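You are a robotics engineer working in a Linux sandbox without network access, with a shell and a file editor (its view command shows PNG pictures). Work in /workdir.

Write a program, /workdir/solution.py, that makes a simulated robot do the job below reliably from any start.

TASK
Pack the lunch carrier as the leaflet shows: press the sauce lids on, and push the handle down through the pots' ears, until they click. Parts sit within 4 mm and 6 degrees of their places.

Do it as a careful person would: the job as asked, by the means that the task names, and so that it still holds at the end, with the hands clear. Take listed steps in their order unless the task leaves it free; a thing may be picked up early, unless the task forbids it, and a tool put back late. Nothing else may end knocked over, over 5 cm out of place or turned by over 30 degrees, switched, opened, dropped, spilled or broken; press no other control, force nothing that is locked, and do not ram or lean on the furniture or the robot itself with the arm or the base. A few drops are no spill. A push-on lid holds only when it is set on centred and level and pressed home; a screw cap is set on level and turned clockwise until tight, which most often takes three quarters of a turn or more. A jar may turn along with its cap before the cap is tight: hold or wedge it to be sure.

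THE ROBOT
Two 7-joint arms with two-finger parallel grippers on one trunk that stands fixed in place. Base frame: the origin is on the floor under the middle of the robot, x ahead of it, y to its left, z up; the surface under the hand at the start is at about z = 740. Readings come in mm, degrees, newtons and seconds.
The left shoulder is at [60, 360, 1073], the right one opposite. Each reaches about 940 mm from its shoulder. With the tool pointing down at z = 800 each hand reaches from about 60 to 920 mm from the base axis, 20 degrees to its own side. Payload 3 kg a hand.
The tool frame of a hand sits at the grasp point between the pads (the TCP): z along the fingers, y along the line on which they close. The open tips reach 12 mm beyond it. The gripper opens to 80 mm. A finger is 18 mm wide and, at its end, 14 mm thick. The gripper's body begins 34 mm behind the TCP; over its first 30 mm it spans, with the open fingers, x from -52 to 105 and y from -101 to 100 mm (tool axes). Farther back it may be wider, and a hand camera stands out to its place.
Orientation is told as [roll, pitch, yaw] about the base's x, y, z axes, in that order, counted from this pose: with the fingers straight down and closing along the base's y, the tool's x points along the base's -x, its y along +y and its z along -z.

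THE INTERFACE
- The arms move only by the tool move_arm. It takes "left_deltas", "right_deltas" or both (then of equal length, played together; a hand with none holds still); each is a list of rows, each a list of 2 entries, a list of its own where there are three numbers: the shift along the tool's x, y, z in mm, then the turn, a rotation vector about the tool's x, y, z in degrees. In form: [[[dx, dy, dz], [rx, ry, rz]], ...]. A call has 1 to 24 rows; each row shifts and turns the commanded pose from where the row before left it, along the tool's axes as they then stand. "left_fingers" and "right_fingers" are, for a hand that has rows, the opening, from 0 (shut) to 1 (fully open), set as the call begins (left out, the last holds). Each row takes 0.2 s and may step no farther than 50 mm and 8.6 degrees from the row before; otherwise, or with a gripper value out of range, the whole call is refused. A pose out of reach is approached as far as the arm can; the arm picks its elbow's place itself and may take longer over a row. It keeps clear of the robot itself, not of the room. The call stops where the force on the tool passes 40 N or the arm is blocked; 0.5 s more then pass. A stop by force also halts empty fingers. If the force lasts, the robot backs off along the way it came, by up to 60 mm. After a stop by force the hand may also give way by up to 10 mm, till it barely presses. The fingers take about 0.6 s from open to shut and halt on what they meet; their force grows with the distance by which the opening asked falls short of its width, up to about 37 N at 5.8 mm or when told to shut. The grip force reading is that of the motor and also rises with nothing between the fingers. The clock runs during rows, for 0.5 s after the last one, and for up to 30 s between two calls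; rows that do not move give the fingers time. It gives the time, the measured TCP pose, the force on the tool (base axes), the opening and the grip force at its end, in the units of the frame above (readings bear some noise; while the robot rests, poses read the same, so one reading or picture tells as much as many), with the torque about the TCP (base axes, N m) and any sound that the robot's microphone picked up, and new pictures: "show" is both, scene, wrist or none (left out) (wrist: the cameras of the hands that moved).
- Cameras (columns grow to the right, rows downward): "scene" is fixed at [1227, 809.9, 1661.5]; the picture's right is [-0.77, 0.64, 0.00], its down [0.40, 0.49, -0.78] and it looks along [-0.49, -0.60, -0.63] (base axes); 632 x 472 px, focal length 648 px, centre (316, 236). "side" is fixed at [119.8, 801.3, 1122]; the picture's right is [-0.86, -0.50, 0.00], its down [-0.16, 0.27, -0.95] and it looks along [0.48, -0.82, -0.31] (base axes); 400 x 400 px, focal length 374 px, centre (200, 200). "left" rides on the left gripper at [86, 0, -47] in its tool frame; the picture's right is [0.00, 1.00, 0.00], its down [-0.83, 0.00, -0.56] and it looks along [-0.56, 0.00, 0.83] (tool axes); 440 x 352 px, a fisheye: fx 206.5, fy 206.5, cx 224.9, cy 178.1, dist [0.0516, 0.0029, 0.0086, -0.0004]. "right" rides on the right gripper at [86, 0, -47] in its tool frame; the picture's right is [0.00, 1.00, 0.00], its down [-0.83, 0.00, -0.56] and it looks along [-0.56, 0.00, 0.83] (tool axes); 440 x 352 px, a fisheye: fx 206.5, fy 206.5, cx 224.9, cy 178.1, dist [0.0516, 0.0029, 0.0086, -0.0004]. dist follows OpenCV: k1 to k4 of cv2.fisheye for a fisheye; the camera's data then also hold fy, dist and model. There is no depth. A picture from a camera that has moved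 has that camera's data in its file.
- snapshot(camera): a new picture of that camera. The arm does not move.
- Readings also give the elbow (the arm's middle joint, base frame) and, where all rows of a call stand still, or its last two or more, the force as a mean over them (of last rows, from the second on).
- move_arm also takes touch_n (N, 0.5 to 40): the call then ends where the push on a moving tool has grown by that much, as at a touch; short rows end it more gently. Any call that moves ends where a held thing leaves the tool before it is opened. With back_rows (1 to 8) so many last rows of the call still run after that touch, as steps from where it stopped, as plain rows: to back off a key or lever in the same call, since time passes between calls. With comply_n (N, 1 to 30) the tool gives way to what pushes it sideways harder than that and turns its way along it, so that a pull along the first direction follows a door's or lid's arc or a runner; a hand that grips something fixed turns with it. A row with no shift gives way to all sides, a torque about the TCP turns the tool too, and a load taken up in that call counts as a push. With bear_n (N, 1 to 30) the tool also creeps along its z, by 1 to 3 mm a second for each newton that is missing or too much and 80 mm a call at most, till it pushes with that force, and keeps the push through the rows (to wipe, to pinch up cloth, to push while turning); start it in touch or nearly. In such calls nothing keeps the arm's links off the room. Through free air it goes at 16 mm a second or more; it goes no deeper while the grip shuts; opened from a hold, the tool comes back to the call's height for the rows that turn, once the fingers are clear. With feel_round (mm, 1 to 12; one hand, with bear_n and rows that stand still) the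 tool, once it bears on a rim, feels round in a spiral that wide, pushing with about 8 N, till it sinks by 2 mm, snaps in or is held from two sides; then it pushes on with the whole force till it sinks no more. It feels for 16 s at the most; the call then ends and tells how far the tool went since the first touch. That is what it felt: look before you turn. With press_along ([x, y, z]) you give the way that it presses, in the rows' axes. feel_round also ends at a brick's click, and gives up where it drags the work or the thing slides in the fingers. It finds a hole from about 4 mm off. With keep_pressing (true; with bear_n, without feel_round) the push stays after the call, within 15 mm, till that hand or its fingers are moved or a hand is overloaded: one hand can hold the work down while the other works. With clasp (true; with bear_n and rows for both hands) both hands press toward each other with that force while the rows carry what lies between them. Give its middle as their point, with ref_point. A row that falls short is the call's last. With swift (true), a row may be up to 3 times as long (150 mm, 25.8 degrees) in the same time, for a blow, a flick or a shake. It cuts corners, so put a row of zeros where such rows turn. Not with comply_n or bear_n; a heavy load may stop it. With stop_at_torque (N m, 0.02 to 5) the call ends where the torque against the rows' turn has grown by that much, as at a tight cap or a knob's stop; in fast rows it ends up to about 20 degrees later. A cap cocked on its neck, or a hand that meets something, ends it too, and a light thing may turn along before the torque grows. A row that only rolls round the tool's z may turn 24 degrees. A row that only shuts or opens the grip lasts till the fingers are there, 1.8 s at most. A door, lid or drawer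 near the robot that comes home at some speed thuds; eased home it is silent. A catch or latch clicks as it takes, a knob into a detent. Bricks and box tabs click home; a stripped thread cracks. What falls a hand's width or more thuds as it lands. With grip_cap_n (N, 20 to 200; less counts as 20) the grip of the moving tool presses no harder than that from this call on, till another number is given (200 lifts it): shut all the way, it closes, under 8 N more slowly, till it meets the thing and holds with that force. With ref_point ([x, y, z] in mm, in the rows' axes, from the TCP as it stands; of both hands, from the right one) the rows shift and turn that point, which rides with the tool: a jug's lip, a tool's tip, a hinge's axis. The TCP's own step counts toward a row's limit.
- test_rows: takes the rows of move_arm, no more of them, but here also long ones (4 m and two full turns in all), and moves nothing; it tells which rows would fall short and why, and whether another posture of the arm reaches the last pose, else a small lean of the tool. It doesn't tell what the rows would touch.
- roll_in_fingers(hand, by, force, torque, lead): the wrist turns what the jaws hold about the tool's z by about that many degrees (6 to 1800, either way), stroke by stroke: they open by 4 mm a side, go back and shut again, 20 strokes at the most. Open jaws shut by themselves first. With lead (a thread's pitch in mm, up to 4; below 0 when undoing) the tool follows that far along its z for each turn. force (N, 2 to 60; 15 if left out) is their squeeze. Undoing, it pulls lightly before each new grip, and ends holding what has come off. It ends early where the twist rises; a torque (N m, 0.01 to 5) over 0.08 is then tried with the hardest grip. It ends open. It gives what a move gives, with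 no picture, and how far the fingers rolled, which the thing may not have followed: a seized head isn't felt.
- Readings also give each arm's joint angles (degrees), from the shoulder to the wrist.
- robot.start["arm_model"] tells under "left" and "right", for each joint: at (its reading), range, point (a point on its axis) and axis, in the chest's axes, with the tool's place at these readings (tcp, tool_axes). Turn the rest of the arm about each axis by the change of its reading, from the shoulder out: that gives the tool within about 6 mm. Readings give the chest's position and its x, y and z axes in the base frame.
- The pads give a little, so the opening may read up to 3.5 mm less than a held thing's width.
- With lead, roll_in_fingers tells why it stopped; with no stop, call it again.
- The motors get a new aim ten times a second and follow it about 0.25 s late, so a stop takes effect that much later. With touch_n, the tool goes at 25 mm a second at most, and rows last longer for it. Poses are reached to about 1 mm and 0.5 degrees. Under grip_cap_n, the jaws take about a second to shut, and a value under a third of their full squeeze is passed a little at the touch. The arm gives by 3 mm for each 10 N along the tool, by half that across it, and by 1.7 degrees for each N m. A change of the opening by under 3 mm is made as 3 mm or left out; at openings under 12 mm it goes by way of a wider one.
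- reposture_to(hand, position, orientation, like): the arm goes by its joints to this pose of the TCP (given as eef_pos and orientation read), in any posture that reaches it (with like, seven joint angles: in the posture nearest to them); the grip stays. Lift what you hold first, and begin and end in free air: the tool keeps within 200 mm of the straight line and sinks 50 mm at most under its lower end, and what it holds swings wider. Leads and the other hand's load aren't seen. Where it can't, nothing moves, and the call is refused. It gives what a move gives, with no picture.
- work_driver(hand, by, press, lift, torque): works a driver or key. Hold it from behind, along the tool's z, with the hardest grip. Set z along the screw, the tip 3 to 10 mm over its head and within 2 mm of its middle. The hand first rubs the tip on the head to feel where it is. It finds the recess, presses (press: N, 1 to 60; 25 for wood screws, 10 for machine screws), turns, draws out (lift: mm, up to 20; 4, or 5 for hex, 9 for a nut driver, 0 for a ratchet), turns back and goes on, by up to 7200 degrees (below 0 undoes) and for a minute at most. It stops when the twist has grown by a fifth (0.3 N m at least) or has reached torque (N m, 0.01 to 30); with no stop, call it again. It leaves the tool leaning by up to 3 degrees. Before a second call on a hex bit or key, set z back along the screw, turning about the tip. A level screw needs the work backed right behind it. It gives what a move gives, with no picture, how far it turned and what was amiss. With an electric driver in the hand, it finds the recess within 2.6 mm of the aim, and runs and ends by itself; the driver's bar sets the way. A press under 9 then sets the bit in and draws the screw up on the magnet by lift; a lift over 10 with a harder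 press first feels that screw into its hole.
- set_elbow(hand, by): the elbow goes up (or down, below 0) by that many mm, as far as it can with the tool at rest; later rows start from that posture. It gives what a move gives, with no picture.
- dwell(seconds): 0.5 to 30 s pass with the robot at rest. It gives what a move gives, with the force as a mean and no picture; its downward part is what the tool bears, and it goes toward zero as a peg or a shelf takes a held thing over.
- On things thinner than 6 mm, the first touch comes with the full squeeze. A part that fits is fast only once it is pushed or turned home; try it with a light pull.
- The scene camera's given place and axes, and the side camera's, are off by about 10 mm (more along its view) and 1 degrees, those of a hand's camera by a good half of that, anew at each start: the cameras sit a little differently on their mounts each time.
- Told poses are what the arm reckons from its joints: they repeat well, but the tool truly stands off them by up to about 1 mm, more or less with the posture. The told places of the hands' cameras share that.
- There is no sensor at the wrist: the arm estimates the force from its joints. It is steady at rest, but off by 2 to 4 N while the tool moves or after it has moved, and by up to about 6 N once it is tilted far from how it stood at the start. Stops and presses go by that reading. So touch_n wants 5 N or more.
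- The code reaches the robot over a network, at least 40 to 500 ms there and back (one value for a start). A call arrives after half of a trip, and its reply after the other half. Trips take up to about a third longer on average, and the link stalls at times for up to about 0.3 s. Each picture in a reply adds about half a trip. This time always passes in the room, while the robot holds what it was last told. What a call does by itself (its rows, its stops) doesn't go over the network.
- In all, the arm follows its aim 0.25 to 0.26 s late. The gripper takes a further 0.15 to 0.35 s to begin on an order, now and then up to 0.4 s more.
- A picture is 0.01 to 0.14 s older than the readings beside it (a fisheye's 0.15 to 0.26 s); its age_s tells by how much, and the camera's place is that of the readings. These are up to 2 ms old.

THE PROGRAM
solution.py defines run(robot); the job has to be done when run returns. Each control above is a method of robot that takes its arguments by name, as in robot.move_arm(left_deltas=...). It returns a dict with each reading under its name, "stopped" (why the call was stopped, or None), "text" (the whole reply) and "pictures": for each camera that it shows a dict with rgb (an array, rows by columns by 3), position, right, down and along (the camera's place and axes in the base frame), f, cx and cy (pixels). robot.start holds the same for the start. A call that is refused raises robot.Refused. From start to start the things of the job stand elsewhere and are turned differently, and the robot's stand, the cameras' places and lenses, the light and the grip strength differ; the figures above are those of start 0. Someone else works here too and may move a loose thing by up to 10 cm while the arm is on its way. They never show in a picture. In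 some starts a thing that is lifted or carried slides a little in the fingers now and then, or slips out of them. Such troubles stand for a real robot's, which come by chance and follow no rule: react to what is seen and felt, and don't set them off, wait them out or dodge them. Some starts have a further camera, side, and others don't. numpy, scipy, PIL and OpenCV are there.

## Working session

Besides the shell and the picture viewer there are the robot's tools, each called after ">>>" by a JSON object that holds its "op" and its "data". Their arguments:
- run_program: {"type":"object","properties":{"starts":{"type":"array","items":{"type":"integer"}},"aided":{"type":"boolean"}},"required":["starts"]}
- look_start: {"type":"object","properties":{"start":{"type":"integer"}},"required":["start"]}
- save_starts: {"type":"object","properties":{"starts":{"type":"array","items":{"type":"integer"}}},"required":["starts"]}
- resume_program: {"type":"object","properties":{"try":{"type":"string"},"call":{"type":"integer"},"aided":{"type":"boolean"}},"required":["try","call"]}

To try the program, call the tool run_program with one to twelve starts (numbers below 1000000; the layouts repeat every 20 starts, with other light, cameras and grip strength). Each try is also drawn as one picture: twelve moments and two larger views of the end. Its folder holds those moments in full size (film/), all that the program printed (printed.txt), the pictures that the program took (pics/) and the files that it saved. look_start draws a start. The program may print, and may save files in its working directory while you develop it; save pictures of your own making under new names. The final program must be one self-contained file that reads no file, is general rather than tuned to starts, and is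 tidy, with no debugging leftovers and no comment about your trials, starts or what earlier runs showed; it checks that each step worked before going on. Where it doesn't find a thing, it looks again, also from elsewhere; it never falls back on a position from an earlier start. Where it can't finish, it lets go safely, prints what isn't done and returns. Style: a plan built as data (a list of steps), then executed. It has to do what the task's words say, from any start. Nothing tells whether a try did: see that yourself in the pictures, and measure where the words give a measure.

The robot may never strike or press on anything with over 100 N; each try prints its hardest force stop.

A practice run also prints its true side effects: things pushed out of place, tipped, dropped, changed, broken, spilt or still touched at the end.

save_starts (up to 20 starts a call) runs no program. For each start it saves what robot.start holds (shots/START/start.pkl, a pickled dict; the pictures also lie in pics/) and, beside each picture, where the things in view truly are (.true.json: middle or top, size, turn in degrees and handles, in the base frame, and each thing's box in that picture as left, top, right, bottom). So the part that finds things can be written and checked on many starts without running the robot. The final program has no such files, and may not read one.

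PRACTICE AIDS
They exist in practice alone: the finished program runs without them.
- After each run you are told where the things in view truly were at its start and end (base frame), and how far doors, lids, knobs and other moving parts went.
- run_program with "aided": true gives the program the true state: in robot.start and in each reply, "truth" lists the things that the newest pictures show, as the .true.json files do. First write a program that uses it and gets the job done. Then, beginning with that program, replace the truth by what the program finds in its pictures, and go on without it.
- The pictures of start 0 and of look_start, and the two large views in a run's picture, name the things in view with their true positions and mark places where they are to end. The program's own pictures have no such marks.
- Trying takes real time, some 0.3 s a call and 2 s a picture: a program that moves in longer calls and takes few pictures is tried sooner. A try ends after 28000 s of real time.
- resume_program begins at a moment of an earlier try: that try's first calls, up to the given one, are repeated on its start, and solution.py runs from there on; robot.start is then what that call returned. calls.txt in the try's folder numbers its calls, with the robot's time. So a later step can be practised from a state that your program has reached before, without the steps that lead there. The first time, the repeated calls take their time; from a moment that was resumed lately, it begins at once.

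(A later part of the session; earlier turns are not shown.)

```bash
cd /workdir; cat dev/src/60_job.py
```

```text
# ---------------------------------------------------------------- the job

class Unfinished(Exception):
    """The job can't go on."""


@dataclass
class Step:
    """One picture of the leaflet: parts of one kind go to places that count from their holder."""

    words: str
    kind: Kind
    holder: Kind
    places: list
    finish: object          # what is done with a part once it is set on
    clicks: bool = False


@dataclass
class Route:
    """How one hand takes a thing and where it sets it down."""

    cost: float
    hand: Hand
    thing: Thing
    grip: Pose
    start: Pose
    end: Pose
    drop: float


# Each round of looks: the tool's x, its height, its pitch, and the y of each look for each hand.
ROUNDS = [(620, 1010, 15, {"right": (-140, -360, -580), "left": (-20, 180, 380)}),
          (540, 1000, 0, {"right": (-60, -240, -420, -600), "left": (60, 240, 420)}),
          (720, 1000, -5, {"right": (-140, -320, -500, -680), "left": (60, 240, 420)})]
# The sides from which a camera looks at the pots to find its seat: yaw, pitch, roll and distance.
SIDES = [(60, 0, 0, 250), (0, 25, 0, 230), (0, 0, -25, 250), (0, -15, 0, 270), (-70, 0, 0, 250), (-140, 0, 0, 250)]
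# The sideways steps by which the way down is sought for a part that stands on an edge.
ASIDES = [step * heading(way) for step in (2.2, 4) for way in (0, 180, 90, 270)]
# The cost from which a route leaves the fingers too little room, so that a way in two legs is sought.
HARD = 70
EYE, GAZE = vec(86, 0, -47), unit(vec(-0.56, 0, 0.83))


class Job:
    def __init__(self, robot):
        self.link = Link(robot)
        self.hands = [Hand(self.link, "right"), Hand(self.link, "left")]
        self.scene = None
        self.rolls_left = 10    # after so many turnings it stops trying to right what has rolled over

    # ---- getting about

    def clear_of_all(self, hand, poses, gap=None):
        points = np.array([pose @ hand.points(gap) for pose in poses])
        return not self.scene or crowding(points, self.scene.blocks(hand.load)).max() < 0.3

    def travel(self, hand, end, gap=None):
        """Moves a hand to a pose, rising on the way no more than it must; the other hand parks first."""
        for other in self.hands:
            if other is not hand and end is not hand.parking and apart(other.pose.place, other.parking.place) > 30:
                self.travel(other, other.parking)
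        start = hand.pose
        for z in np.arange(min(start.place[2], end.place[2]), 1200, 15):
            up, over = (pose.at_height(max(z, pose.place[2])) for pose in (start, end))
            if self.clear_of_all(hand, hand.between(up, over, np.linspace(0, 1, 16)), gap):
                break
        hand.go(*[pose for pose, low in ((up, start), (over, end)) if pose.place[2] > low.place[2]], end, gap=gap)

    def look_from(self, hand, pose, gap=None):
        self.travel(hand, pose, gap)
        return hand.look()

    def look_down(self, place):
        """A view from straight over a place in the carrier, by the hand that gets there most easily."""
        eye = vec(*place[:2], self.scene.top.pose.place[2] + 200)
        poses = [Pose(eye - axes @ EYE, axes) for axes in (attitude(yaw, 18) for yaw in range(0, 360, 15))]
        return self.look_from(*min(itertools.product(self.hands, poses), key=lambda choice: Hand.effort(*choice)))

    # ---- finding things

    def look_round(self, hand, x, z, pitch, ys):
        return [self.look_from(hand, Pose((x, y, z), attitude(0, pitch)), 80) for y in ys[hand.name]]

    def study_camera(self, hand):
        """Finds the seat and colour balance of a hand's camera; gives the views that it took."""
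        for looks in ROUNDS:
            views = self.look_round(hand, *looks)
            hand.lens.balance(views)
            pots = rough_pots(views)
            if not pots:
                continue
            middle = np.mean([pose.place for pose in pots], 0) + 48 * UP
            for yaw, pitch, roll, distance in SIDES:
                axes = attitude(yaw * hand.side, pitch, roll * hand.side)
                hand.move(Pose(middle - axes @ (EYE + distance * GAZE), axes))
                views.append(hand.look())
            if calibrate(hand.lens, views):
                return views
        raise Unfinished(f"the {hand.name} hand's camera can't make out the pots")

    def begin(self):
        chart = Chart([view for hand in self.hands for view in self.study_camera(hand)])
        board = next(chart.spots(BOARD_PATCH), None)
        beyond = (spot for spot in chart.spots(LEAFLET_PATCH, TABLE) if board and spot.place[0] > board.place[0])
        leaflet = next(beyond, None)
        if not leaflet:
            raise Unfinished("the board or the leaflet is not to be seen")
        self.scene = Scene(board, leaflet)
        self.scene.notice(chart)
        if not self.scene.all(BLUE_POT):
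            self.survey(BLUE_POT)
        self.scene.all(BLUE_POT)[0].packed = self.scene.all(BLUE_POT)[0].done = True

    def survey(self, wanted, least_rounds=1):
        """Looks over the table and the carrier anew, from ever other places, till all parts of a kind are found."""
        scene, views = self.scene, []
        for rounds, looks in enumerate(ROUNDS, 1):
            scene.things = [t for t in scene.things if t.done or not t.packed]
            views += [view for hand in self.hands for view in self.look_round(hand, *looks)]
            if wanted in CONTENTS:
                scene.follow_carrier(views)
            scene.take_stock(wanted, Chart(views))
            missing, above = wanted.count - len(scene.all(wanted)), []
            if missing and wanted is not BLUE_POT:
                above = [self.look_down(scene.top.pose @ vec(x, 0, 0)) for x in (45, -45)]
                scene.things += itertools.islice(scene.strays(wanted, above), missing)
            found = wanted is BLUE_POT or scene.follow_carrier(views + above)
            if found and len(scene.all(wanted)) == wanted.count and rounds >= least_rounds:
                return
        if all(thing.done for thing in scene.all(wanted)):
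            raise Unfinished(f"a {wanted.name} is missing")
        if not found:
            raise Unfinished("the carrier is not to be seen")

    # ---- choosing how to move a thing

    def costs(self, thing, tools, gap):
        """For each hand: how hard it is to hold a thing with each of these tool poses."""
        points = gripper(gap)
        crowded = crowding(np.array([tool @ points for tool in tools]), self.scene.blocks(thing))
        return {hand: crowded + [cost < np.inf and hand.trouble(tool) for cost, tool in zip(crowded, tools)]
                for hand in self.hands}

    def options(self, thing, pose, gap, grip):
        """For each hand: the cost of the best turning of a part at a pose, and that turning."""
        poses = thing.kind.turnings(pose)
        costs = self.costs(thing, [pose @ grip for pose in poses], gap)
        return {hand: (costs[hand].min(), poses[costs[hand].argmin()]) for hand in self.hands}

    def has_room(self, thing, tool, gap):
        return crowding(np.array([tool @ gripper(gap)]), self.scene.blocks(thing))[0] < np.inf

    def route(self, things, goal, drop, grips=None):
        """The easiest way to bring one of the things to a goal with one grip; its cost is infinite if there is none."""
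        routes = []
        for grip in grips or things[0].kind.grips:
            puts = self.options(things[0], goal.shifted(drop * UP), things[0].kind.width + 5, grip)
            for thing in things:
                for hand, (cost, start) in self.options(thing, thing.pose, thing.opening, grip).items():
                    cost += puts[hand][0] + apart(hand.pose.place, start.place) / 100
                    routes.append(Route(cost, hand, thing, grip, start, puts[hand][1].shifted(-drop * UP), drop))
        return min(routes, key=lambda route: route.cost)

    def relay(self, things, goal, limit):
        """A route to a free place from where one of the things gets to its goal, both for less than `limit`."""
        for thing in things:
            places = sorted(self.scene.free_places(thing), key=lambda pose: max(
                apart(pose.place, hand.shoulder) for hand in self.hands))
            for place in places[:60:4]:
                route = self.route([thing], place, 0)
                if route.cost < limit and self.route([Thing(thing.kind, place)], goal, thing.kind.drop).cost < limit:
                    return route
        return None

    def rolling_route(self, thing):
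        """A route to a roomy place that brings a thing's top as far up as one grip can."""
        start, routes = upright(thing.pose.place, bearing(thing.top)), []
        axes = np.array([grip.axes for grip in ROLLING_GRIPS])
        tops = thing.top @ start.axes @ axes
        tilts = np.degrees(np.arccos(np.clip(tops @ axes[:, 2].T, -1, 1)))
        if thing.toppled:
            tilts[np.abs(tops[:, 1]) > 0.1] = np.inf
        picks = self.costs(thing, [start @ grip for grip in ROLLING_GRIPS], thing.opening)
        places = self.scene.free_places(thing)
        for place in places[::len(places) // 24 + 1]:
            puts = self.costs(thing, [place @ grip for grip in ROLLING_GRIPS], thing.kind.width + 5)
            for hand in self.hands:
                cramped = np.minimum(puts[hand], 40).mean()
                costs = tilts + picks[hand][:, None] + puts[hand] + cramped
                pick, put = (ROLLING_GRIPS[k] for k in np.unravel_index(costs.argmin(), costs.shape))
                routes.append(Route(costs.min(), hand, thing, pick, start, place @ put @ pick.inverse, 0))
        return min(routes, key=lambda route: route.cost)

    # ---- taking and setting down

    def close_in(self, route):
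        """Looks twice on the way down to a thing; gives the tool's pose to grip it, or None if it lies otherwise."""
        hand, thing, kind = route.hand, route.thing, route.thing.kind
        views = [self.look_from(hand, (route.start @ route.grip).shifted(130 * UP), thing.opening)]
        self.scene.notice(Chart(views, thing.pose.place, (140, 140)), clarity=0.65)
        start = kind.aligned(thing.pose, route.start)
        if apart(start.place, route.start.place) > 12:
            return None
        if measure(kind, start, views, kind.play)[1] < SURE:
            raise Mishap(f"the {kind.name} is not where it was seen")
        views.append(self.look_from(hand, hand.backed(40, start @ route.grip)))
        free, agreed = measure(kind, start, views, kind.play)
        spot = upright(start @ (kind.patch.height * UP), bearing(start.axis))
        resting, agreed_resting = self.scene.examine(kind, spot, views)
        if max(agreed, agreed_resting) < SURE:
            raise Mishap(f"the {kind.name} can't be made out from near")
        thing.pose = kind.aligned(free if agreed > agreed_resting + 0.15 else resting, start)
        if not thing.rolled:
            find_top(thing, views, max(agreed, agreed_resting))
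            if thing.rolled:
                return None
        tool = thing.pose @ route.grip
        return tool if self.has_room(thing, tool, hand.gap) else None

    def close_in_toppled(self, route):
        """The same for a thing that lies on its side."""
        hand, thing, views = route.hand, route.thing, []
        for back, up in ((0, 130), (40, 0)):
            pose = hand.backed(back, thing.pose @ route.grip).shifted(up * UP)
            views.append(self.look_from(hand, pose, thing.opening))
            thing.pose, agreed = fit(thing.kind.side_outline, thing.pose, views, ON_SIDE_PLAY)
            if agreed < SURE:
                raise Mishap(f"the toppled {thing.kind.name} is not where it was seen")
        tool = thing.pose @ route.grip
        return tool if self.has_room(thing, tool, hand.gap) else None

    def reach_in(self, route):
        """Goes over a thing in the carrier, as wide open as there is room for; gives the tool's pose to grip it."""
        thing, tool = route.thing, route.start @ route.grip
        wider = next((more for more in (5, 3) if self.has_room(thing, tool, thing.opening + more + 1.5)), 0)
        self.travel(route.hand, route.hand.backed(45, tool), thing.opening + wider)
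        return tool

    def seize(self, route, tool):
        hand, thing = route.hand, route.thing
        if hand.move(hand.backed(20, tool), step=10, touch_n=10) or hand.feel(tool) > 2.5:
            raise Mishap(f"the fingers met something on their way to the {thing.kind.name}")
        held = hand.pose.inverse @ thing.kind.aligned(thing.pose, route.start)
        hand.grasp(thing, held.shifted((0, route.grip.inverse.place[1] - held.place[1], 0)))

    def take(self, route):
        """Grips a thing and lifts it; False if the route has to be planned anew."""
        try:
            close_in = self.close_in_toppled if route.thing.toppled else self.close_in
            tool = self.reach_in(route) if route.thing.packed else close_in(route)
            if tool:
                self.seize(route, tool)
                route.hand.go(route.hand.aim.shifted(25 * UP), step=12)
        except Mishap:
            route.hand.failed_grips.append(route.start @ route.grip)
            raise
        return bool(tool)

    def lookout(self, hand, tool, holder):
        """A pose near `tool`, pointing down, from which the camera sees the carrier past the load."""
        view = hand.view.at(Pose()).behind(hand.load.kind.blocks_at(hand.held))
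        lean, yaw, _ = hand.lean_and_twist(tool)
        base = tool if length(lean) < 30 else Pose(tool.place, attitude(yaw))
        outlines = [thing.pose @ thing.kind.outline[0].corners.mean(1) for thing in (self.scene.top, holder)]
        ways = heading(np.arange(0, 360, 45))
        shifts = [z * UP + out * way for z in (60, 100, 150) for out in (0, 50, 100, 150) for way in ways]

        def cost(shift):
            there = view.at(base.shifted(shift))
            unseen = sum(max(0.2, 1 - there.sees(points).mean()) for points in outlines)
            clarity = min(there.clarity(outlines[0]).min(), 0.7)
            return 100 * unseen - 10 * clarity + length(shift) / 15 + hand.strain(there.hand_pose)

        poses = (base.shifted(shift) for shift in sorted(shifts, key=cost))
        return next((pose for pose in poses if self.clear_of_all(hand, [pose])), base.shifted(200 * UP))

    def lower(self, hand, end, drop=0.0):
        """Brings the load down to a pose, or by `drop` over it; gives how far short it stays."""
        tool = (end @ hand.held.inverse).shifted(-hand.drift(0 if drop else 7))
        above = tool.shifted((20 + drop + 110 * (hand.load.kind is HANDLE and end.tilt < 45)) * UP)
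        self.travel(hand, above.shifted(25 * UP))
        hand.go(above, step=15)
        return hand.feel(tool.shifted((drop or -2) * UP), step=4) - (0 if drop else 2)

    def work_down(self, hand, end, drop):
        """Lowers the load, feeling sideways for the way where it stands on an edge."""
        tool, least, offset = end.shifted(drop * UP) @ hand.held.inverse, np.inf, np.zeros(3)
        short = self.lower(hand, end, drop)
        while short > hand.load.kind.slack:
            if short < least - 10:
                least, offsets = short, [offset + end.axes @ aside for aside in ASIDES]
            if not offsets:
                raise Mishap(f"the {hand.load.kind.name} does not go down to its place")
            offset, lifted = offsets.pop(0), hand.aim.shifted(4 * UP)
            hand.go(lifted, tool.shifted(offset).at_height(lifted.place[2]), step=4)
            short = hand.feel(tool.shifted(offset), step=4)

    def let_go(self, hand, end):
        """Opens the fingers and draws back; the load sinks straight down to the height of `end`."""
        thing, hand.load = hand.load, None
        thing.pose = Pose(hand.pose @ hand.held.place, end.axes).at_height(end.place[2])
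        hand.fingers(thing.kind.width + (5 if thing.kind.width > 10 else 11))
        hand.go(hand.backed(45), step=15)

    def set_aside(self, hand, end):
        self.lower(hand, end, min(hand.load.kind.drop, 1.5))
        hand.load.packed = False
        self.let_go(hand, end)

    def put_back(self, hand):
        """Sets the load down on the nearest free place."""
        thing, grip = hand.load, hand.held.inverse
        places = sorted(self.scene.free_places(thing), key=lambda pose: apart(pose.place, thing.pose.place))
        ends = (self.options(thing, place, hand.gap + 11, grip)[hand] for place in places)
        self.set_aside(hand, next((end for cost, end in ends if cost < np.inf), thing.pose))

    def roll(self, thing):
        """Turns a rolled thing toward its underside and leaves it to be looked at anew; tells if there was a way."""
        route = thing.rolled and self.rolls_left and self.rolling_route(thing)
        if not route or route.cost == np.inf:
            if thing.toppled:
                raise Mishap(f"no hand can right the toppled {thing.kind.name}")
            return False
        self.rolls_left -= 1
        try:
            if self.take(route):
                self.set_aside(route.hand, route.end)
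                thing.pose = Pose((thing.pose @ CORE).place - CORE.place)
        finally:
            thing.top = UP
        return True

    def set_on(self, route, holder, place):
        """Sets the load on its place, as measured just before; two like measures of it are averaged."""
        hand, kind, end = route.hand, route.thing.kind, route.end
        for _ in range(3):
            before, views = self.scene.top.pose, []
            lookout = self.lookout(hand, end @ hand.held.inverse, holder)
            for pose in (lookout, lookout.shifted(70 * UP)):
                views.append(hand.check_hold(self.look_from(hand, pose)))
                self.scene.shift_carrier(before @ self.scene.top.pose.inverse)
                found = self.scene.follow_carrier(views, turning=len(views) > 1)
                if found and apart(self.scene.top.pose.place, before.place) < 3:
                    self.scene.shift_carrier(Pose((before.place - self.scene.top.pose.place) / 2))
                    break
            if not found:
                raise Mishap("the carrier is not where it was seen")
            if holder.kind is CUP:
                pose, agreed = fit(CUP.outline, holder.pose, views, (1, 1, 0, 0, 0, 0))
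                holder.pose = pose if agreed > SURE else holder.pose
            end = kind.aligned(holder.pose @ place, self.scene.top.pose @ before.inverse @ end)
            if apart(self.scene.top.pose.place, before.place) < 15:
                break
        self.work_down(hand, end, route.drop)
        self.let_go(hand, end)
        route.thing.packed = True

    # ---- checking and pressing

    def align_cameras(self, error):
        """Takes up a part of the gap between where a hand left a thing and where it is then seen."""
        change = -0.3 * np.clip(error, -1.5, 1.5) * (1, 1, 0)
        for hand in self.hands:
            hand.lens.shift += change
        self.scene.shift_carrier(Pose(change))

    def inspect(self, thing, holder, place):
        """Measures a packed thing from straight above; gives by how many mm and degrees it is off its place."""
        kind, view = thing.kind, self.look_down(thing.pose.place)
        if thing is not self.scene.top:
            self.scene.follow_carrier([view])
        left_at = thing.pose
        thing.pose, agreed = fit(kind.outline + list(kind.crown), left_at, [view], (4, 4, 0, 0, 0, 0))
        find_top(thing, [view], agreed)
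        if agreed < SURE and not thing.toppled:
            raise Mishap(f"the {kind.name} is not where it was set")
        if kind.wall:
            thing.pose = fit_yaw(kind.ridges, thing.pose, [view], 10)
        self.align_cameras(thing.pose.place - left_at.place)
        goal = holder.pose @ place
        error = goal.inverse @ kind.aligned(thing.pose, goal)
        return length(error.place), abs(error.yaw)

    def nudge(self, route):
        """Grips a thing that lies amiss in the carrier and moves it to its place; a short way it barely lifts it."""
        hand = route.hand
        if length(route.end.place - route.start.place) < 10:
            self.seize(route, self.reach_in(route))
            tool = route.thing.kind.aligned(route.end, route.start) @ hand.held.inverse
            hand.go(hand.aim.shifted(3 * UP), tool.shifted(3 * UP), step=4)
            hand.feel(tool)
        else:
            self.take(route)
            self.lower(hand, route.end, route.drop)
        self.let_go(hand, route.end)

    def settle(self, thing, holder, place, tolerance=4.0):
        """Sees that a packed thing sits well within its tolerance, and nudges it if not."""
        kind = thing.kind
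        for nudges_left in (2, 1, 0):
            off, turned = self.inspect(thing, holder, place)
            if self.roll(thing):
                return
            if not nudges_left or (off < kind.near and turned < 2.5):
                break
            ways = [(kind.drop, kind.grips)] + [(3.5, grips) for grips in kind.shallow]
            routes = (self.route([thing], holder.pose @ place, *way) for way in ways)
            route = next((route for route in routes if route.cost < np.inf), None)
            if not route:
                break
            self.nudge(route)
        if off > tolerance or turned > 6:
            raise Mishap(f"the {kind.name} sits {off:.0f} mm and {turned:.0f} degrees off its place")

    def over(self, thing, grip, gap):
        """Brings the hand that gets there most easily to just over a grip on a packed thing."""
        options = self.options(thing, thing.pose, gap, grip)
        hand = min(self.hands, key=lambda hand: options[hand][0] + apart(hand.pose.place, thing.pose.place) / 20)
        tool = options[hand][1] @ grip
        self.travel(hand, hand.backed(45, tool), gap)
        hand.go(hand.backed(8, tool), step=15)
        return hand, tool

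    def press_lid(self, lid, cup, place):
        """Presses a lid with shut fingers; one that is perched on the rim is rubbed round till it drops on."""
        if not self.link.clicked:
            self.settle(lid, cup, place, tolerance=9)
        hand, _ = self.over(lid, Pose(20 * UP, attitude()), 0)
        hand.press()
        for circle in (2, 3.5):
            if not self.link.clicked:
                middle = Pose(cup.pose.place, hand.aim.axes).at_height(hand.aim.place[2])
                lap = [middle.shifted(circle * way) for way in heading(np.arange(0, 361, 30))]
                hand.move(*lap, middle, step=4, bear_n=8)
                hand.press()
        lid.pose = cup.pose @ place if self.link.clicked else lid.pose
        hand.go(hand.backed(50), step=15)

    def press_handle(self, handle, pot, place):
        """Takes the handle by its bar, which centres it, and presses; where it doesn't catch, again a little aside."""
        handle.pose = pot.pose @ place
        hand, tool = self.over(handle, Pose(3 * UP, attitude()), 40)
        hand.feel(tool)
        hand.fingers(0, grip_cap_n=200)
        if hand.gap < 8:
            raise Mishap("the fingers missed the handle's bar")
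        hand.press()
        for aside in ASIDES:
            if not self.link.clicked:
                hand.move(hand.aim.shifted(6 * UP), tool.shifted(pot.pose.axes @ aside + 6 * UP), step=4)
                hand.press()
        hand.fingers(40)
        hand.go(hand.backed(60), step=15)

    # ---- the steps

    def vacancies(self, step):
        filled = [thing.pose.place for thing in self.scene.all(step.kind) if thing.done]
        return [(holder, place) for holder in self.scene.all(step.holder) for place in step.places
                if all(apart(holder.pose @ place.place, there) > 15 for there in filled)]

    def bring(self, things, holder, place):
        """Brings one of the loose things to a place or, where that is hard, to where it is easier."""
        route = self.route(things, holder.pose @ place, things[0].kind.drop)
        if self.roll(next((thing for thing in things if thing.toppled), route.thing)):
            return
        relay = route.cost > HARD and self.relay(things, holder.pose @ place, 0.7 * route.cost)
        if relay:
            if self.take(relay):
                self.set_aside(relay.hand, relay.end)
        elif route.cost == np.inf:
            raise Mishap(f"no hand can get at a {route.thing.kind.name}")
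        elif self.take(route):
            if route.thing.pose.tilt > route.thing.kind.askew:
                self.put_back(route.hand)
            else:
                self.set_on(route, holder, place)

    def pack_one(self, step):
        """Gets one more part into its place; one that is in the carrier already comes first."""
        things, vacancies = [thing for thing in self.scene.all(step.kind) if not thing.done], self.vacancies(step)
        if not things:
            raise Mishap(f"no loose {step.kind.name} is known")
        if not any(thing.packed for thing in things):
            self.bring(things, *vacancies[0])
        for thing in [thing for thing in things if thing.packed][:1]:
            step.finish(self, thing, *min(vacancies, key=lambda v: apart(v[0].pose @ v[1].place, thing.pose.place)))
            if step.clicks and not self.link.clicked:
                raise Mishap(f"the {step.kind.name} did not click")
            thing.done, self.link.clicked = thing.packed, False

    def free_hands(self):
        """Draws both hands back, frees an arm that is at a joint's end and sets down what a hand still holds."""
        for hand in self.hands:
            jammed = hand.jammed
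            if hand.load and not hand.holds(hand.load.kind):
                hand.load = None
            if not hand.load and hand.pose.place[2] < 970:
                hand.fingers(hand.gap + 6)
                hand.move(hand.backed(45), step=15)
            if jammed:
                hand.unwind()
            if hand.load:
                hand.go(hand.aim.shifted(30 * UP), step=12)
                self.put_back(hand)

    def carry_out(self, step):
        """Packs all parts of a step; the more mishaps in a row, the more thoroughly it looks round before going on."""
        mishaps, tries_left = [], 4 * step.kind.count + 8
        while self.vacancies(step):
            if not tries_left:
                raise Unfinished(mishaps[-1] if mishaps else "it does not stay in its place")
            tries_left -= 1
            try:
                if mishaps:
                    self.free_hands()
                    self.survey(step.kind, len(mishaps))
                self.pack_one(step)
                mishaps = []
            except Mishap as mishap:
                mishaps.append(mishap)
                print(f"{step.words}: {mishap}")

    def finish(self):
        try:
            self.free_hands()
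            for hand in self.hands:
                self.travel(hand, hand.parking)
        except Mishap as mishap:
            print(f"The hands could not be cleared: {mishap}")


QUARTERS = [Pose((x, y, 4.5)) for x in (27, -27) for y in (27, -27)]
HALVES = [Pose((x, 0, 4.5)) for x in (30, -30)]
PLAN = [
    Step("a potato into each quarter of the blue pot", POTATO, BLUE_POT, QUARTERS, Job.settle),
    Step("the yellow pot onto the blue one", YELLOW_POT, BLUE_POT, [Pose(STOREY * UP)], Job.settle),
    Step("a corn slice into each quarter of the yellow pot", CORN, YELLOW_POT, QUARTERS, Job.settle),
    Step("the green pot onto the yellow one", GREEN_POT, BLUE_POT, [Pose(2 * STOREY * UP)], Job.settle),
    Step("a sauce cup into each ring of the green pot", CUP, GREEN_POT, HALVES, Job.settle),
    Step("a lid pressed onto each sauce cup", SAUCE_LID, CUP, [Pose(25 * UP)], Job.press_lid, clicks=True),
    Step("the red lid onto the green pot", RED_LID, BLUE_POT, [Pose(3 * STOREY * UP)], Job.settle),
    Step("the handle pushed through the ears", HANDLE, BLUE_POT, [Pose(196.4 * UP)], Job.press_handle, clicks=True),
]


def run(robot):
    job, left = Job(robot), list(PLAN)
    try:
        job.begin()
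        while left:
            job.carry_out(left[0])
            left.pop(0)
    except (Mishap, Unfinished) as reason:
        print(f"Not done: {'; '.join(step.words for step in left)}. Reason: {reason}.")
    else:
        print("The lunch carrier is packed.")
    job.finish()
```

```bash
cd /workdir; sed -n 499,615p runs/039_start1241/log.txt | cut -c1-230 | head -130
```

```text
   #333 r t697 n1  {'show': 'wrist'} [668.1, -229.3, 814.9] [0.1, -7.2, 105.0] F [0.0, -1.6, 2.8] g 46.8 0.0
FINDTOP 0.48 True corn slice[ 665.4 -221.2  749.3]y104.8t0.0 | true-est [ 0.6 -0.8  3.7] tilt 90
TOOK False corn slice[ 665.4 -221.2  749.3]y104.8t0.0 | true-est [ 0.6 -0.8  3.7] tilt 90
STATE 333
ROLL 90 -> 93 right cost 111 corn slice[ 665.4 -221.2  749.3]y104.8t0.0 pick [ 665.8 -222.8  773.6]rpy[  0. -12. 105.] put [ 555.  -295.4  771.7]rpy[ -0. -25.  90.]
TAG take right cost 111 corn slice[ 665.4 -221.2  749.3]y104.8t0.0 pick [ 665.8 -222.8  773.6]rpy[  0. -12. 105.] put [ 555.  -295.4  771.7]rpy[ -0. -25.  90.]
   #334 r t702 n3  {'fingers': 0.58} [664.9, -222.5, 904.0] [-0.1, -11.8, 104.8] F [-0.2, -1.2, 2.2] g 46.8 0.1
   #335 r t703 n1  {'show': 'wrist'} [665.2, -223.0, 903.5] [-0.1, -12.0, 104.8] F [-1.3, -0.5, 0.8] g 46.8 0.1
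   #336 r t705 n6  {'fingers': 0.58} [668.3, -233.0, 813.1] [0.1, -12.0, 106.7] F [-1.6, -1.2, 2.6] g 46.8 0.0
   #337 r t706 n1  {'show': 'wrist'} [668.4, -232.9, 813.1] [0.1, -12.0, 106.7] F [-0.8, -0.2, 3.1] g 46.8 0.0
   #338 r t708 n6  {'touch_n': 10} [666.5, -227.2, 794.1] [-0.3, -12.1, 104.7] F [-0.4, -0.8, 1.7] g 46.8 0.2
   #339 r t710 n8  {'touch_n': 7} [665.2, -222.9, 774.6] [-0.3, -12.1, 104.7] F [-0.9, 0.4, 1.1] g 46.8 0.0
   #340 r t712 n5  {'grip_cap_n': 20.0, 'fingers': 0.0} [665.2, -222.7, 774.6] [0.0, -12.0, 104.7] F [-1.3, -0.6, 1.1] g 34.7 17.7
   #341 r t714 n6   [665.5, -222.9, 799.5] [0.0, -12.0, 104.7] F [0.3, -0.9, 0.6] g 34.7 17.9
TOOK True corn slice[ 665.  -221.3  750.2]y104.5t0.0 | true-est [ 1.  -0.7 27.8] tilt 90
TAG aside [ 555.  -288.3  748.4]y90.0t13.0
   #342 r t716 n8   [554.9, -294.6, 818.2] [-0.1, -25.0, 90.2] F [-0.6, 0.0, 1.9] g 34.7 17.8
   #343 r t718 n2   [554.6, -295.8, 793.7] [-0.4, -25.2, 89.8] F [-0.2, -0.8, 1.9] g 34.7 17.4
   #344 r t720 n9  {'touch_n': 7} [554.9, -295.8, 776.5] [-0.3, -25.1, 89.9] F [-0.5, -0.8, 2.4] g 34.7 17.9 stopped in row 9 (right hand): the force on the tool changed by as much as was asked; the commanded pose now lies on the 
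LOWER short 3.1 end [ 555.  -288.3  748.4]y90.0t13.0 is [ 555.  -288.8  753. ]y90.0t13.0
   #345 r t722 n5  {'fingers': 0.51} [554.9, -295.7, 776.5] [-0.3, -25.1, 89.9] F [-0.6, -0.7, 2.3] g 40.6 0.0
   #346 r t724 n7   [555.0, -314.4, 816.9] [-0.3, -25.1, 89.9] F [0.5, -0.9, 2.2] g 40.6 0.0
STATE 346
TAG take right cost 37 corn slice[ 555.  -292.5  748. ]y0.0t0.0 pick [ 556.3 -287.6  775. ]rpy[ 0.  7. 75.] put [ 663.4 -123.9  824.3]rpy[  0.   7. 135.]
   #347 r t727 n9  {'fingers': 0.58} [556.8, -286.6, 904.7] [-0.3, 6.9, 75.2] F [0.6, 0.0, 0.7] g 46.8 0.1
   #348 r t727 n1  {'show': 'wrist'} [557.0, -286.8, 905.1] [-0.2, 6.9, 75.3] F [1.0, -0.4, 0.6] g 46.8 0.0
PRINT a corn slice into each quarter of the yellow pot: the corn slice is not where it was seen
   #349 r t730 n5  {'fingers': 0.66} [557.0, -286.8, 905.1] [-0.2, 6.9, 74.8] F [0.8, 0.7, 0.3] g 52.6 0.0
   #350 r t731 n6   [557.5, -281.7, 950.0] [-0.3, 6.9, 74.8] F [-1.9, -0.2, 0.5] g 52.6 0.1
TAG survey corn slice
   #351 r t735 n14  {'fingers': 1.0} [620.1, -140.3, 1010.3] [-0.1, 15.1, 0.1] F [0.7, -0.9, 0.5] g 79.6 0.0
   #352 r t736 n1  {'show': 'wrist'} [619.9, -140.2, 1010.3] [-0.1, 15.1, 0.2] F [0.6, -0.8, 0.7] g 79.6 0.1
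   #353 r t738 n9  {'fingers': 1.0} [619.7, -359.5, 1009.8] [0.2, 15.2, -0.1] F [-0.5, -0.2, 1.9] g 79.6 0.1
   #354 r t739 n1  {'show': 'wrist'} [619.7, -359.3, 1009.7] [0.1, 15.2, -0.1] F [-0.6, -0.3, 1.9] g 79.6 0.1
   #355 r t741 n9  {'fingers': 1.0} [619.9, -579.6, 1009.9] [0.2, 15.2, -0.1] F [0.8, 0.8, 1.2] g 79.6 0.1
   #356 r t742 n1  {'show': 'wrist'} [619.9, -579.7, 1009.7] [0.1, 15.2, -0.1] F [0.0, 0.6, 0.8] g 79.6 0.1
   #357 r t744 n7   [479.7, -519.7, 1039.7] [0.0, -0.2, 0.1] F [-1.6, 1.2, 0.8] g 79.6 0.1
   #358 l t748 n17  {'fingers': 1.0} [618.7, -20.8, 1008.2] [0.3, 14.9, 0.0] F [1.8, 1.1, -0.5] g 80.0 0.1
   #359 l t749 n1  {'show': 'wrist'} [618.7, -20.7, 1008.2] [0.1, 14.8, -0.1] F [1.5, 0.8, -0.9] g 80.0 0.1
   #360 l t752 n9  {'fingers': 1.0} [619.7, 179.4, 1009.9] [0.1, 14.8, -0.1] F [2.6, 1.2, -0.8] g 80.0 0.2
   #361 l t752 n1  {'show': 'wrist'} [619.7, 179.4, 1009.9] [0.2, 14.8, -0.1] F [2.5, 1.0, -0.9] g 80.0 0.1
   #362 l t755 n9  {'fingers': 1.0} [620.1, 380.1, 1010.1] [0.1, 14.8, -0.1] F [3.4, 2.3, -0.7] g 80.0 0.1
   #363 l t756 n1  {'show': 'wrist'} [620.2, 379.9, 1010.1] [0.2, 14.8, -0.1] F [3.4, 2.4, -0.8] g 80.0 0.0
FOLLOW True yellow pot[ 640.  -101.2  792.9]y89.7t0.3 moved [ 0.1 -0.9] 0.0 agree 0.71 | true-est [0.9 1.2 0.1] tilt 0 yaw 0.3
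   #364 l t764 n13   [673.5, 1.7, 921.6] [0.0, 18.2, 59.9] F [1.2, 0.2, 0.7] g 80.0 0.0
   #365 l t765 n1  {'show': 'wrist'} [673.2, 1.7, 921.5] [-0.1, 18.3, 59.8] F [1.7, 0.5, 0.5] g 80.0 0.0
   #366 l t767 n6   [673.2, -88.0, 920.9] [0.2, 18.1, 59.9] F [3.2, 1.7, -1.3] g 80.0 0.2
   #367 l t768 n1  {'show': 'wrist'} [673.2, -88.0, 921.3] [0.1, 18.1, 59.8] F [3.3, 1.5, -0.9] g 80.0 0.1
FOLLOW True yellow pot[ 639.3 -101.2  792.9]y90.0t0.3 moved [-0.7 -0. ] 0.2 agree 0.77 | true-est [1.6 1.3 0.1] tilt 0 yaw 0.0
SCENE green pot[468.1   8.7 748. ]y89.8t0.0 red lid[749.1 258.4 747.5]y-0.0t0.1 handle[ 678.8 -435.3  756. ]y90.2t90.0 sauce cup[524.2 337.2 743.1]y0.0t17.9 sauce cup[558.8 208.8 748. ]y-0.0t0.0 sauce lid[627.9 328.4 745.8]y-0.1t1
STATE 367
TAG inspect corn slice
   #368 l t769 n2   [696.0, -22.3, 921.3] [0.0, 18.3, 59.8] F [1.4, 1.4, -0.6] g 80.0 0.1
   #369 l t770 n1  {'show': 'wrist'} [696.6, -21.8, 921.5] [0.1, 18.1, 59.8] F [1.9, 1.9, -0.9] g 80.0 0.1
FOLLOW True yellow pot[ 639.1 -101.2  792.9]y90.0t0.3 moved [-0.1  0. ] 0.0 agree 0.95 | true-est [1.8 1.3 0.1] tilt 0 yaw 0.0
FINDTOP 0.63 False corn slice[665.6 -77.2 804.2]y90.5t7.1 | true-est [ 2.5  2.9 -6.1] tilt 0
CHECK corn slice err [51.   0.6  6.9]y0.4t7.0 agree 0.62 shift [-0.2 -0.8] | true-est [ 2.9  3.3 -6.1] tilt 0
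TAG nudge right cost 95 corn slice[665.2 -77.6 804.2]y90.5t7.1 pick [663.5 -78.4 831.6]rpy[-1. -0. 45.] put [ 662.3 -125.2  824.3]rpy[ -0.  -7. -45.]
TAG take right cost 95 corn slice[665.2 -77.6 804.2]y90.5t7.1 pick [663.5 -78.4 831.6]rpy[-1. -0. 45.] put [ 662.3 -125.2  824.3]rpy[ -0.  -7. -45.]
   #370 l t775 n18   [479.1, 519.4, 1041.4] [0.2, 0.2, 0.0] F [3.4, 0.7, 1.9] g 80.0 0.0
   #371 r t779 n16  {'fingers': 0.58} [662.6, -77.7, 875.6] [-1.4, 0.2, 45.3] F [0.2, -1.8, 1.2] g 46.8 0.0
   #372 r t781 n6  {'touch_n': 10} [663.7, -78.0, 851.2] [-1.4, 0.2, 45.3] F [-1.0, 0.1, 2.2] g 46.8 0.1
   #373 r t783 n7  {'touch_n': 7} [663.2, -78.3, 831.1] [-1.4, 0.2, 45.3] F [0.1, -1.3, 0.2] g 46.8 0.1
   #374 r t785 n5  {'grip_cap_n': 20.0, 'fingers': 0.0} [663.3, -78.3, 831.3] [-1.4, 0.2, 45.3] F [-0.5, -1.1, 0.7] g 34.3 17.2
   #375 r t787 n6   [663.3, -78.5, 856.3] [-1.4, 0.2, 45.3] F [-0.7, 0.7, 0.1] g 34.3 17.4
TOOK True corn slice[665.2 -77.6 804.2]y90.5t7.1 | true-est [ 2.9  2.3 18.9] tilt 0
   #376 r t791 n17   [662.1, -124.9, 876.1] [-0.2, -6.6, -45.0] F [0.5, 0.4, 0.9] g 34.3 17.7
   #377 r t792 n2   [662.4, -125.3, 850.9] [-0.3, -6.5, -45.0] F [-1.8, 0.7, 1.5] g 34.3 16.9
   #378 r t794 n8  {'touch_n': 7} [662.4, -125.0, 832.6] [-0.2, -6.6, -45.0] F [0.0, -0.2, 5.5] g 34.3 17.0
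LOWER short 1.3 end [ 665.7 -128.7  797.2]y-45.0t0.3 is [ 665.9 -128.6  806.1]y-45.0t0.2
   #379 r t796 n5  {'fingers': 0.51} [662.6, -125.2, 830.7] [-0.2, -6.6, -45.0] F [-0.9, 0.3, 2.3] g 40.6 0.1
   #380 r t798 n6   [658.3, -121.4, 875.3] [-0.2, -6.6, -45.0] F [0.8, 0.8, 1.5] g 40.6 0.0
NUDGED
TAG inspect corn slice
   #381 r t800 n6   [713.4, -176.8, 921.5] [0.0, 17.9, -45.1] F [1.3, -1.3, 2.1] g 40.6 0.1
   #382 r t801 n1  {'show': 'wrist'} [713.3, -176.7, 921.4] [0.1, 17.9, -45.1] F [1.0, -1.9, 1.9] g 40.6 0.0
FOLLOW True yellow pot[ 639.8 -101.3  792.9]y89.7t0.3 moved [1.1 0.4] -0.2 agree 0.85 | true-est [1.1 1.3 0.1] tilt 0 yaw 0.3
CHECK corn slice err [-5.3 -2.1  0. ]y-0.0t0.0 agree 0.80 shift [-0.7 -0.4] | true-est [1.6 1.3 0.8] tilt 0
TAG nudge right cost 129 corn slice[ 668.4 -133.2  797.2]y-45.3t0.3 pick [ 665.  -129.7  828.2]rpy[  0.   7. 135.] put [ 662.8 -124.4  828.3]rpy[  0.   7. 135.]
   #383 r t807 n24  {'fingers': 0.52} [667.1, -131.4, 878.1] [-1.5, 3.6, 114.2] F [0.4, -1.4, 2.1] g 40.6 0.0
   #384 r t808 n4  {'fingers': 0.52} [660.6, -126.2, 872.7] [0.1, 6.8, 134.7] F [-1.2, -1.2, 1.6] g 40.6 0.1
   #385 r t810 n6  {'touch_n': 10} [663.0, -128.1, 847.7] [0.1, 6.8, 134.6] F [-1.0, 1.5, 2.0] g 40.6 0.2
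   #386 r t812 n7  {'touch_n': 7} [664.8, -130.1, 828.1] [0.1, 6.8, 134.6] F [-0.7, 0.2, 2.1] g 40.6 0.0
   #387 r t814 n5  {'grip_cap_n': 20.0, 'fingers': 0.0} [664.8, -130.1, 828.0] [0.0, 6.8, 134.6] F [-0.8, 0.3, 2.0] g 34.3 17.2
   #388 r t816 n3   [663.0, -124.1, 830.7] [0.1, 6.8, 134.6] F [-0.3, -0.6, 0.9] g 34.3 17.8
   #389 r t816 n1  {'touch_n': 7} [663.0, -123.9, 828.5] [0.0, 6.8, 134.6] F [0.5, -1.3, 2.1] g 34.3 17.3
   #390 r t818 n5  {'fingers': 0.51} [663.0, -124.0, 828.5] [0.0, 6.8, 134.6] F [0.6, -1.3, 2.5] g 40.6 0.1
   #391 r t820 n6   [659.3, -120.3, 872.6] [0.0, 6.8, 134.6] F [-0.2, 0.6, 0.1] g 40.6 0.0
NUDGED
TAG inspect corn slice
   #392 r t822 n2   [618.8, -80.0, 921.4] [0.1, 17.8, 134.9] F [-2.1, 1.4, 1.5] g 40.6 0.1
   #393 r t823 n1  {'show': 'wrist'} [618.7, -80.0, 921.4] [0.0, 17.8, 134.9] F [-2.1, 1.4, 1.6] g 40.6 0.1
FOLLOW True yellow pot[ 638.6 -100.9  792.9]y90.0t0.3 moved [-0.8 -0. ] 0.2 agree 0.86 | true-est [2.3 0.9 0.1] tilt 0 yaw 0.0
CHECK corn slice err [-0.8  1.  -0. ]y-0.0t0.0 agree 0.81 shift [-0.4  0.1] | true-est [2.1 0.2 0.8] tilt 0
STATE 393
TAG take right cost 2 green pot[468.1   8.7 748. ]y89.8t0.0 pick [405.3  -3.5 789.9]rpy[ -0.  -0. 101.] put [ 576.4 -113.2  880.2]rpy[  0.  -0. 101.]
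   #394 r t826 n10  {'fingers': 0.28} [405.3, -4.3, 920.2] [0.0, 0.0, 101.2] F [0.2, -0.6, 1.6] g 22.2 0.2
   #395 r t827 n1  {'show': 'wrist'} [405.2, -3.6, 920.2] [0.0, 0.0, 101.2] F [-0.6, -0.9, 1.5] g 22.2 0.1
   #396 r t829 n6   [405.1, -1.3, 829.8] [0.2, 0.3, 99.6] F [-1.7, 0.6, 2.5] g 22.2 0.0
   #397 r t830 n1  {'show': 'wrist'} [404.9, -1.1, 830.0] [0.2, 0.3, 99.7] F [-1.6, 0.8, 2.4] g 22.2 0.0
   #398 r t832 n6  {'touch_n': 10} [404.9, -1.0, 810.0] [0.0, -0.4, 99.7] F [-0.8, 0.4, 2.8] g 22.2 0.0
   #399 r t834 n8  {'touch_n': 7} [404.6, -0.9, 790.0] [0.0, -0.4, 99.7] F [1.9, -0.6, 0.8] g 22.2 0.1
   #400 r t836 n5  {'grip_cap_n': 200, 'fingers': 0.0} [404.5, -0.9, 790.1] [0.0, -0.4, 99.7] F [0.8, -1.0, 1.6] g 1.6 33.0
   #401 r t838 n6   [404.9, -1.0, 814.7] [0.0, -0.2, 99.6] F [-0.5, 0.1, -0.1] g 1.6 33.1
TOOK True green pot[467.6   9.8 747.8]y88.5t0.1 | true-est [ 0.4 -0.7 24.2] tilt 0 yaw -0.5
TAG set green pot
   #402 r t841 n12   [647.6, -42.5, 940.0] [0.3, -0.5, 101.5] F [0.7, 0.1, -1.2] g 1.6 33.0
   #403 r t842 n1  {'show': 'wrist'} [647.4, -42.4, 940.2] [0.3, -0.5, 101.5] F [0.9, 0.2, -1.2] g 1.6 32.7
HOLD green pot slide 0.0 agree 0.49 used False | true-est [-0.1 -1.3  0.3] tilt 0 yaw -0.3
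FOLLOW True yellow pot[ 638.9 -100.1  792.9]y90.0t0.3 moved [0.  0.3] 0.0 agree 0.88 | true-est [2.  0.2 0.1] tilt 0 yaw 0.0
   #404 r t844 n6   [576.1, -113.6, 925.8] [0.3, -0.5, 101.5] F [-1.1, -0.7, -1.0] g 1.6 33.8
   #405 r t845 n2   [575.6, -113.0, 900.9] [0.3, -0.5, 101.5] F [-1.3, -0.4, 0.4] g 1.6 33.4
   #406 r t847 n9  {'touch_n': 7} [575.9, -113.0, 880.1] [0.0, -0.4, 101.6] F [1.8, 0.3, 3.8] g 1.6 33.0
LOWER short -0.2 end [ 639.  -100.3  837.9]y90.2t0.3 is [ 638.6 -100.2  837.9]y90.4t0.1
THREAD True calls 3 is [ 638.6 -100.2  837.9]y90.4t0.1
   #407 r t850 n5  {'fingers': 0.16} [575.7, -112.9, 880.3] [0.1, -0.4, 101.5] F [0.1, 0.9, 1.3] g 13.7 0.1
   #408 r t852 n6   [575.8, -113.5, 923.7] [0.1, -0.4, 101.6] F [0.9, -0.7, 3.0] g 13.7 0.0
```

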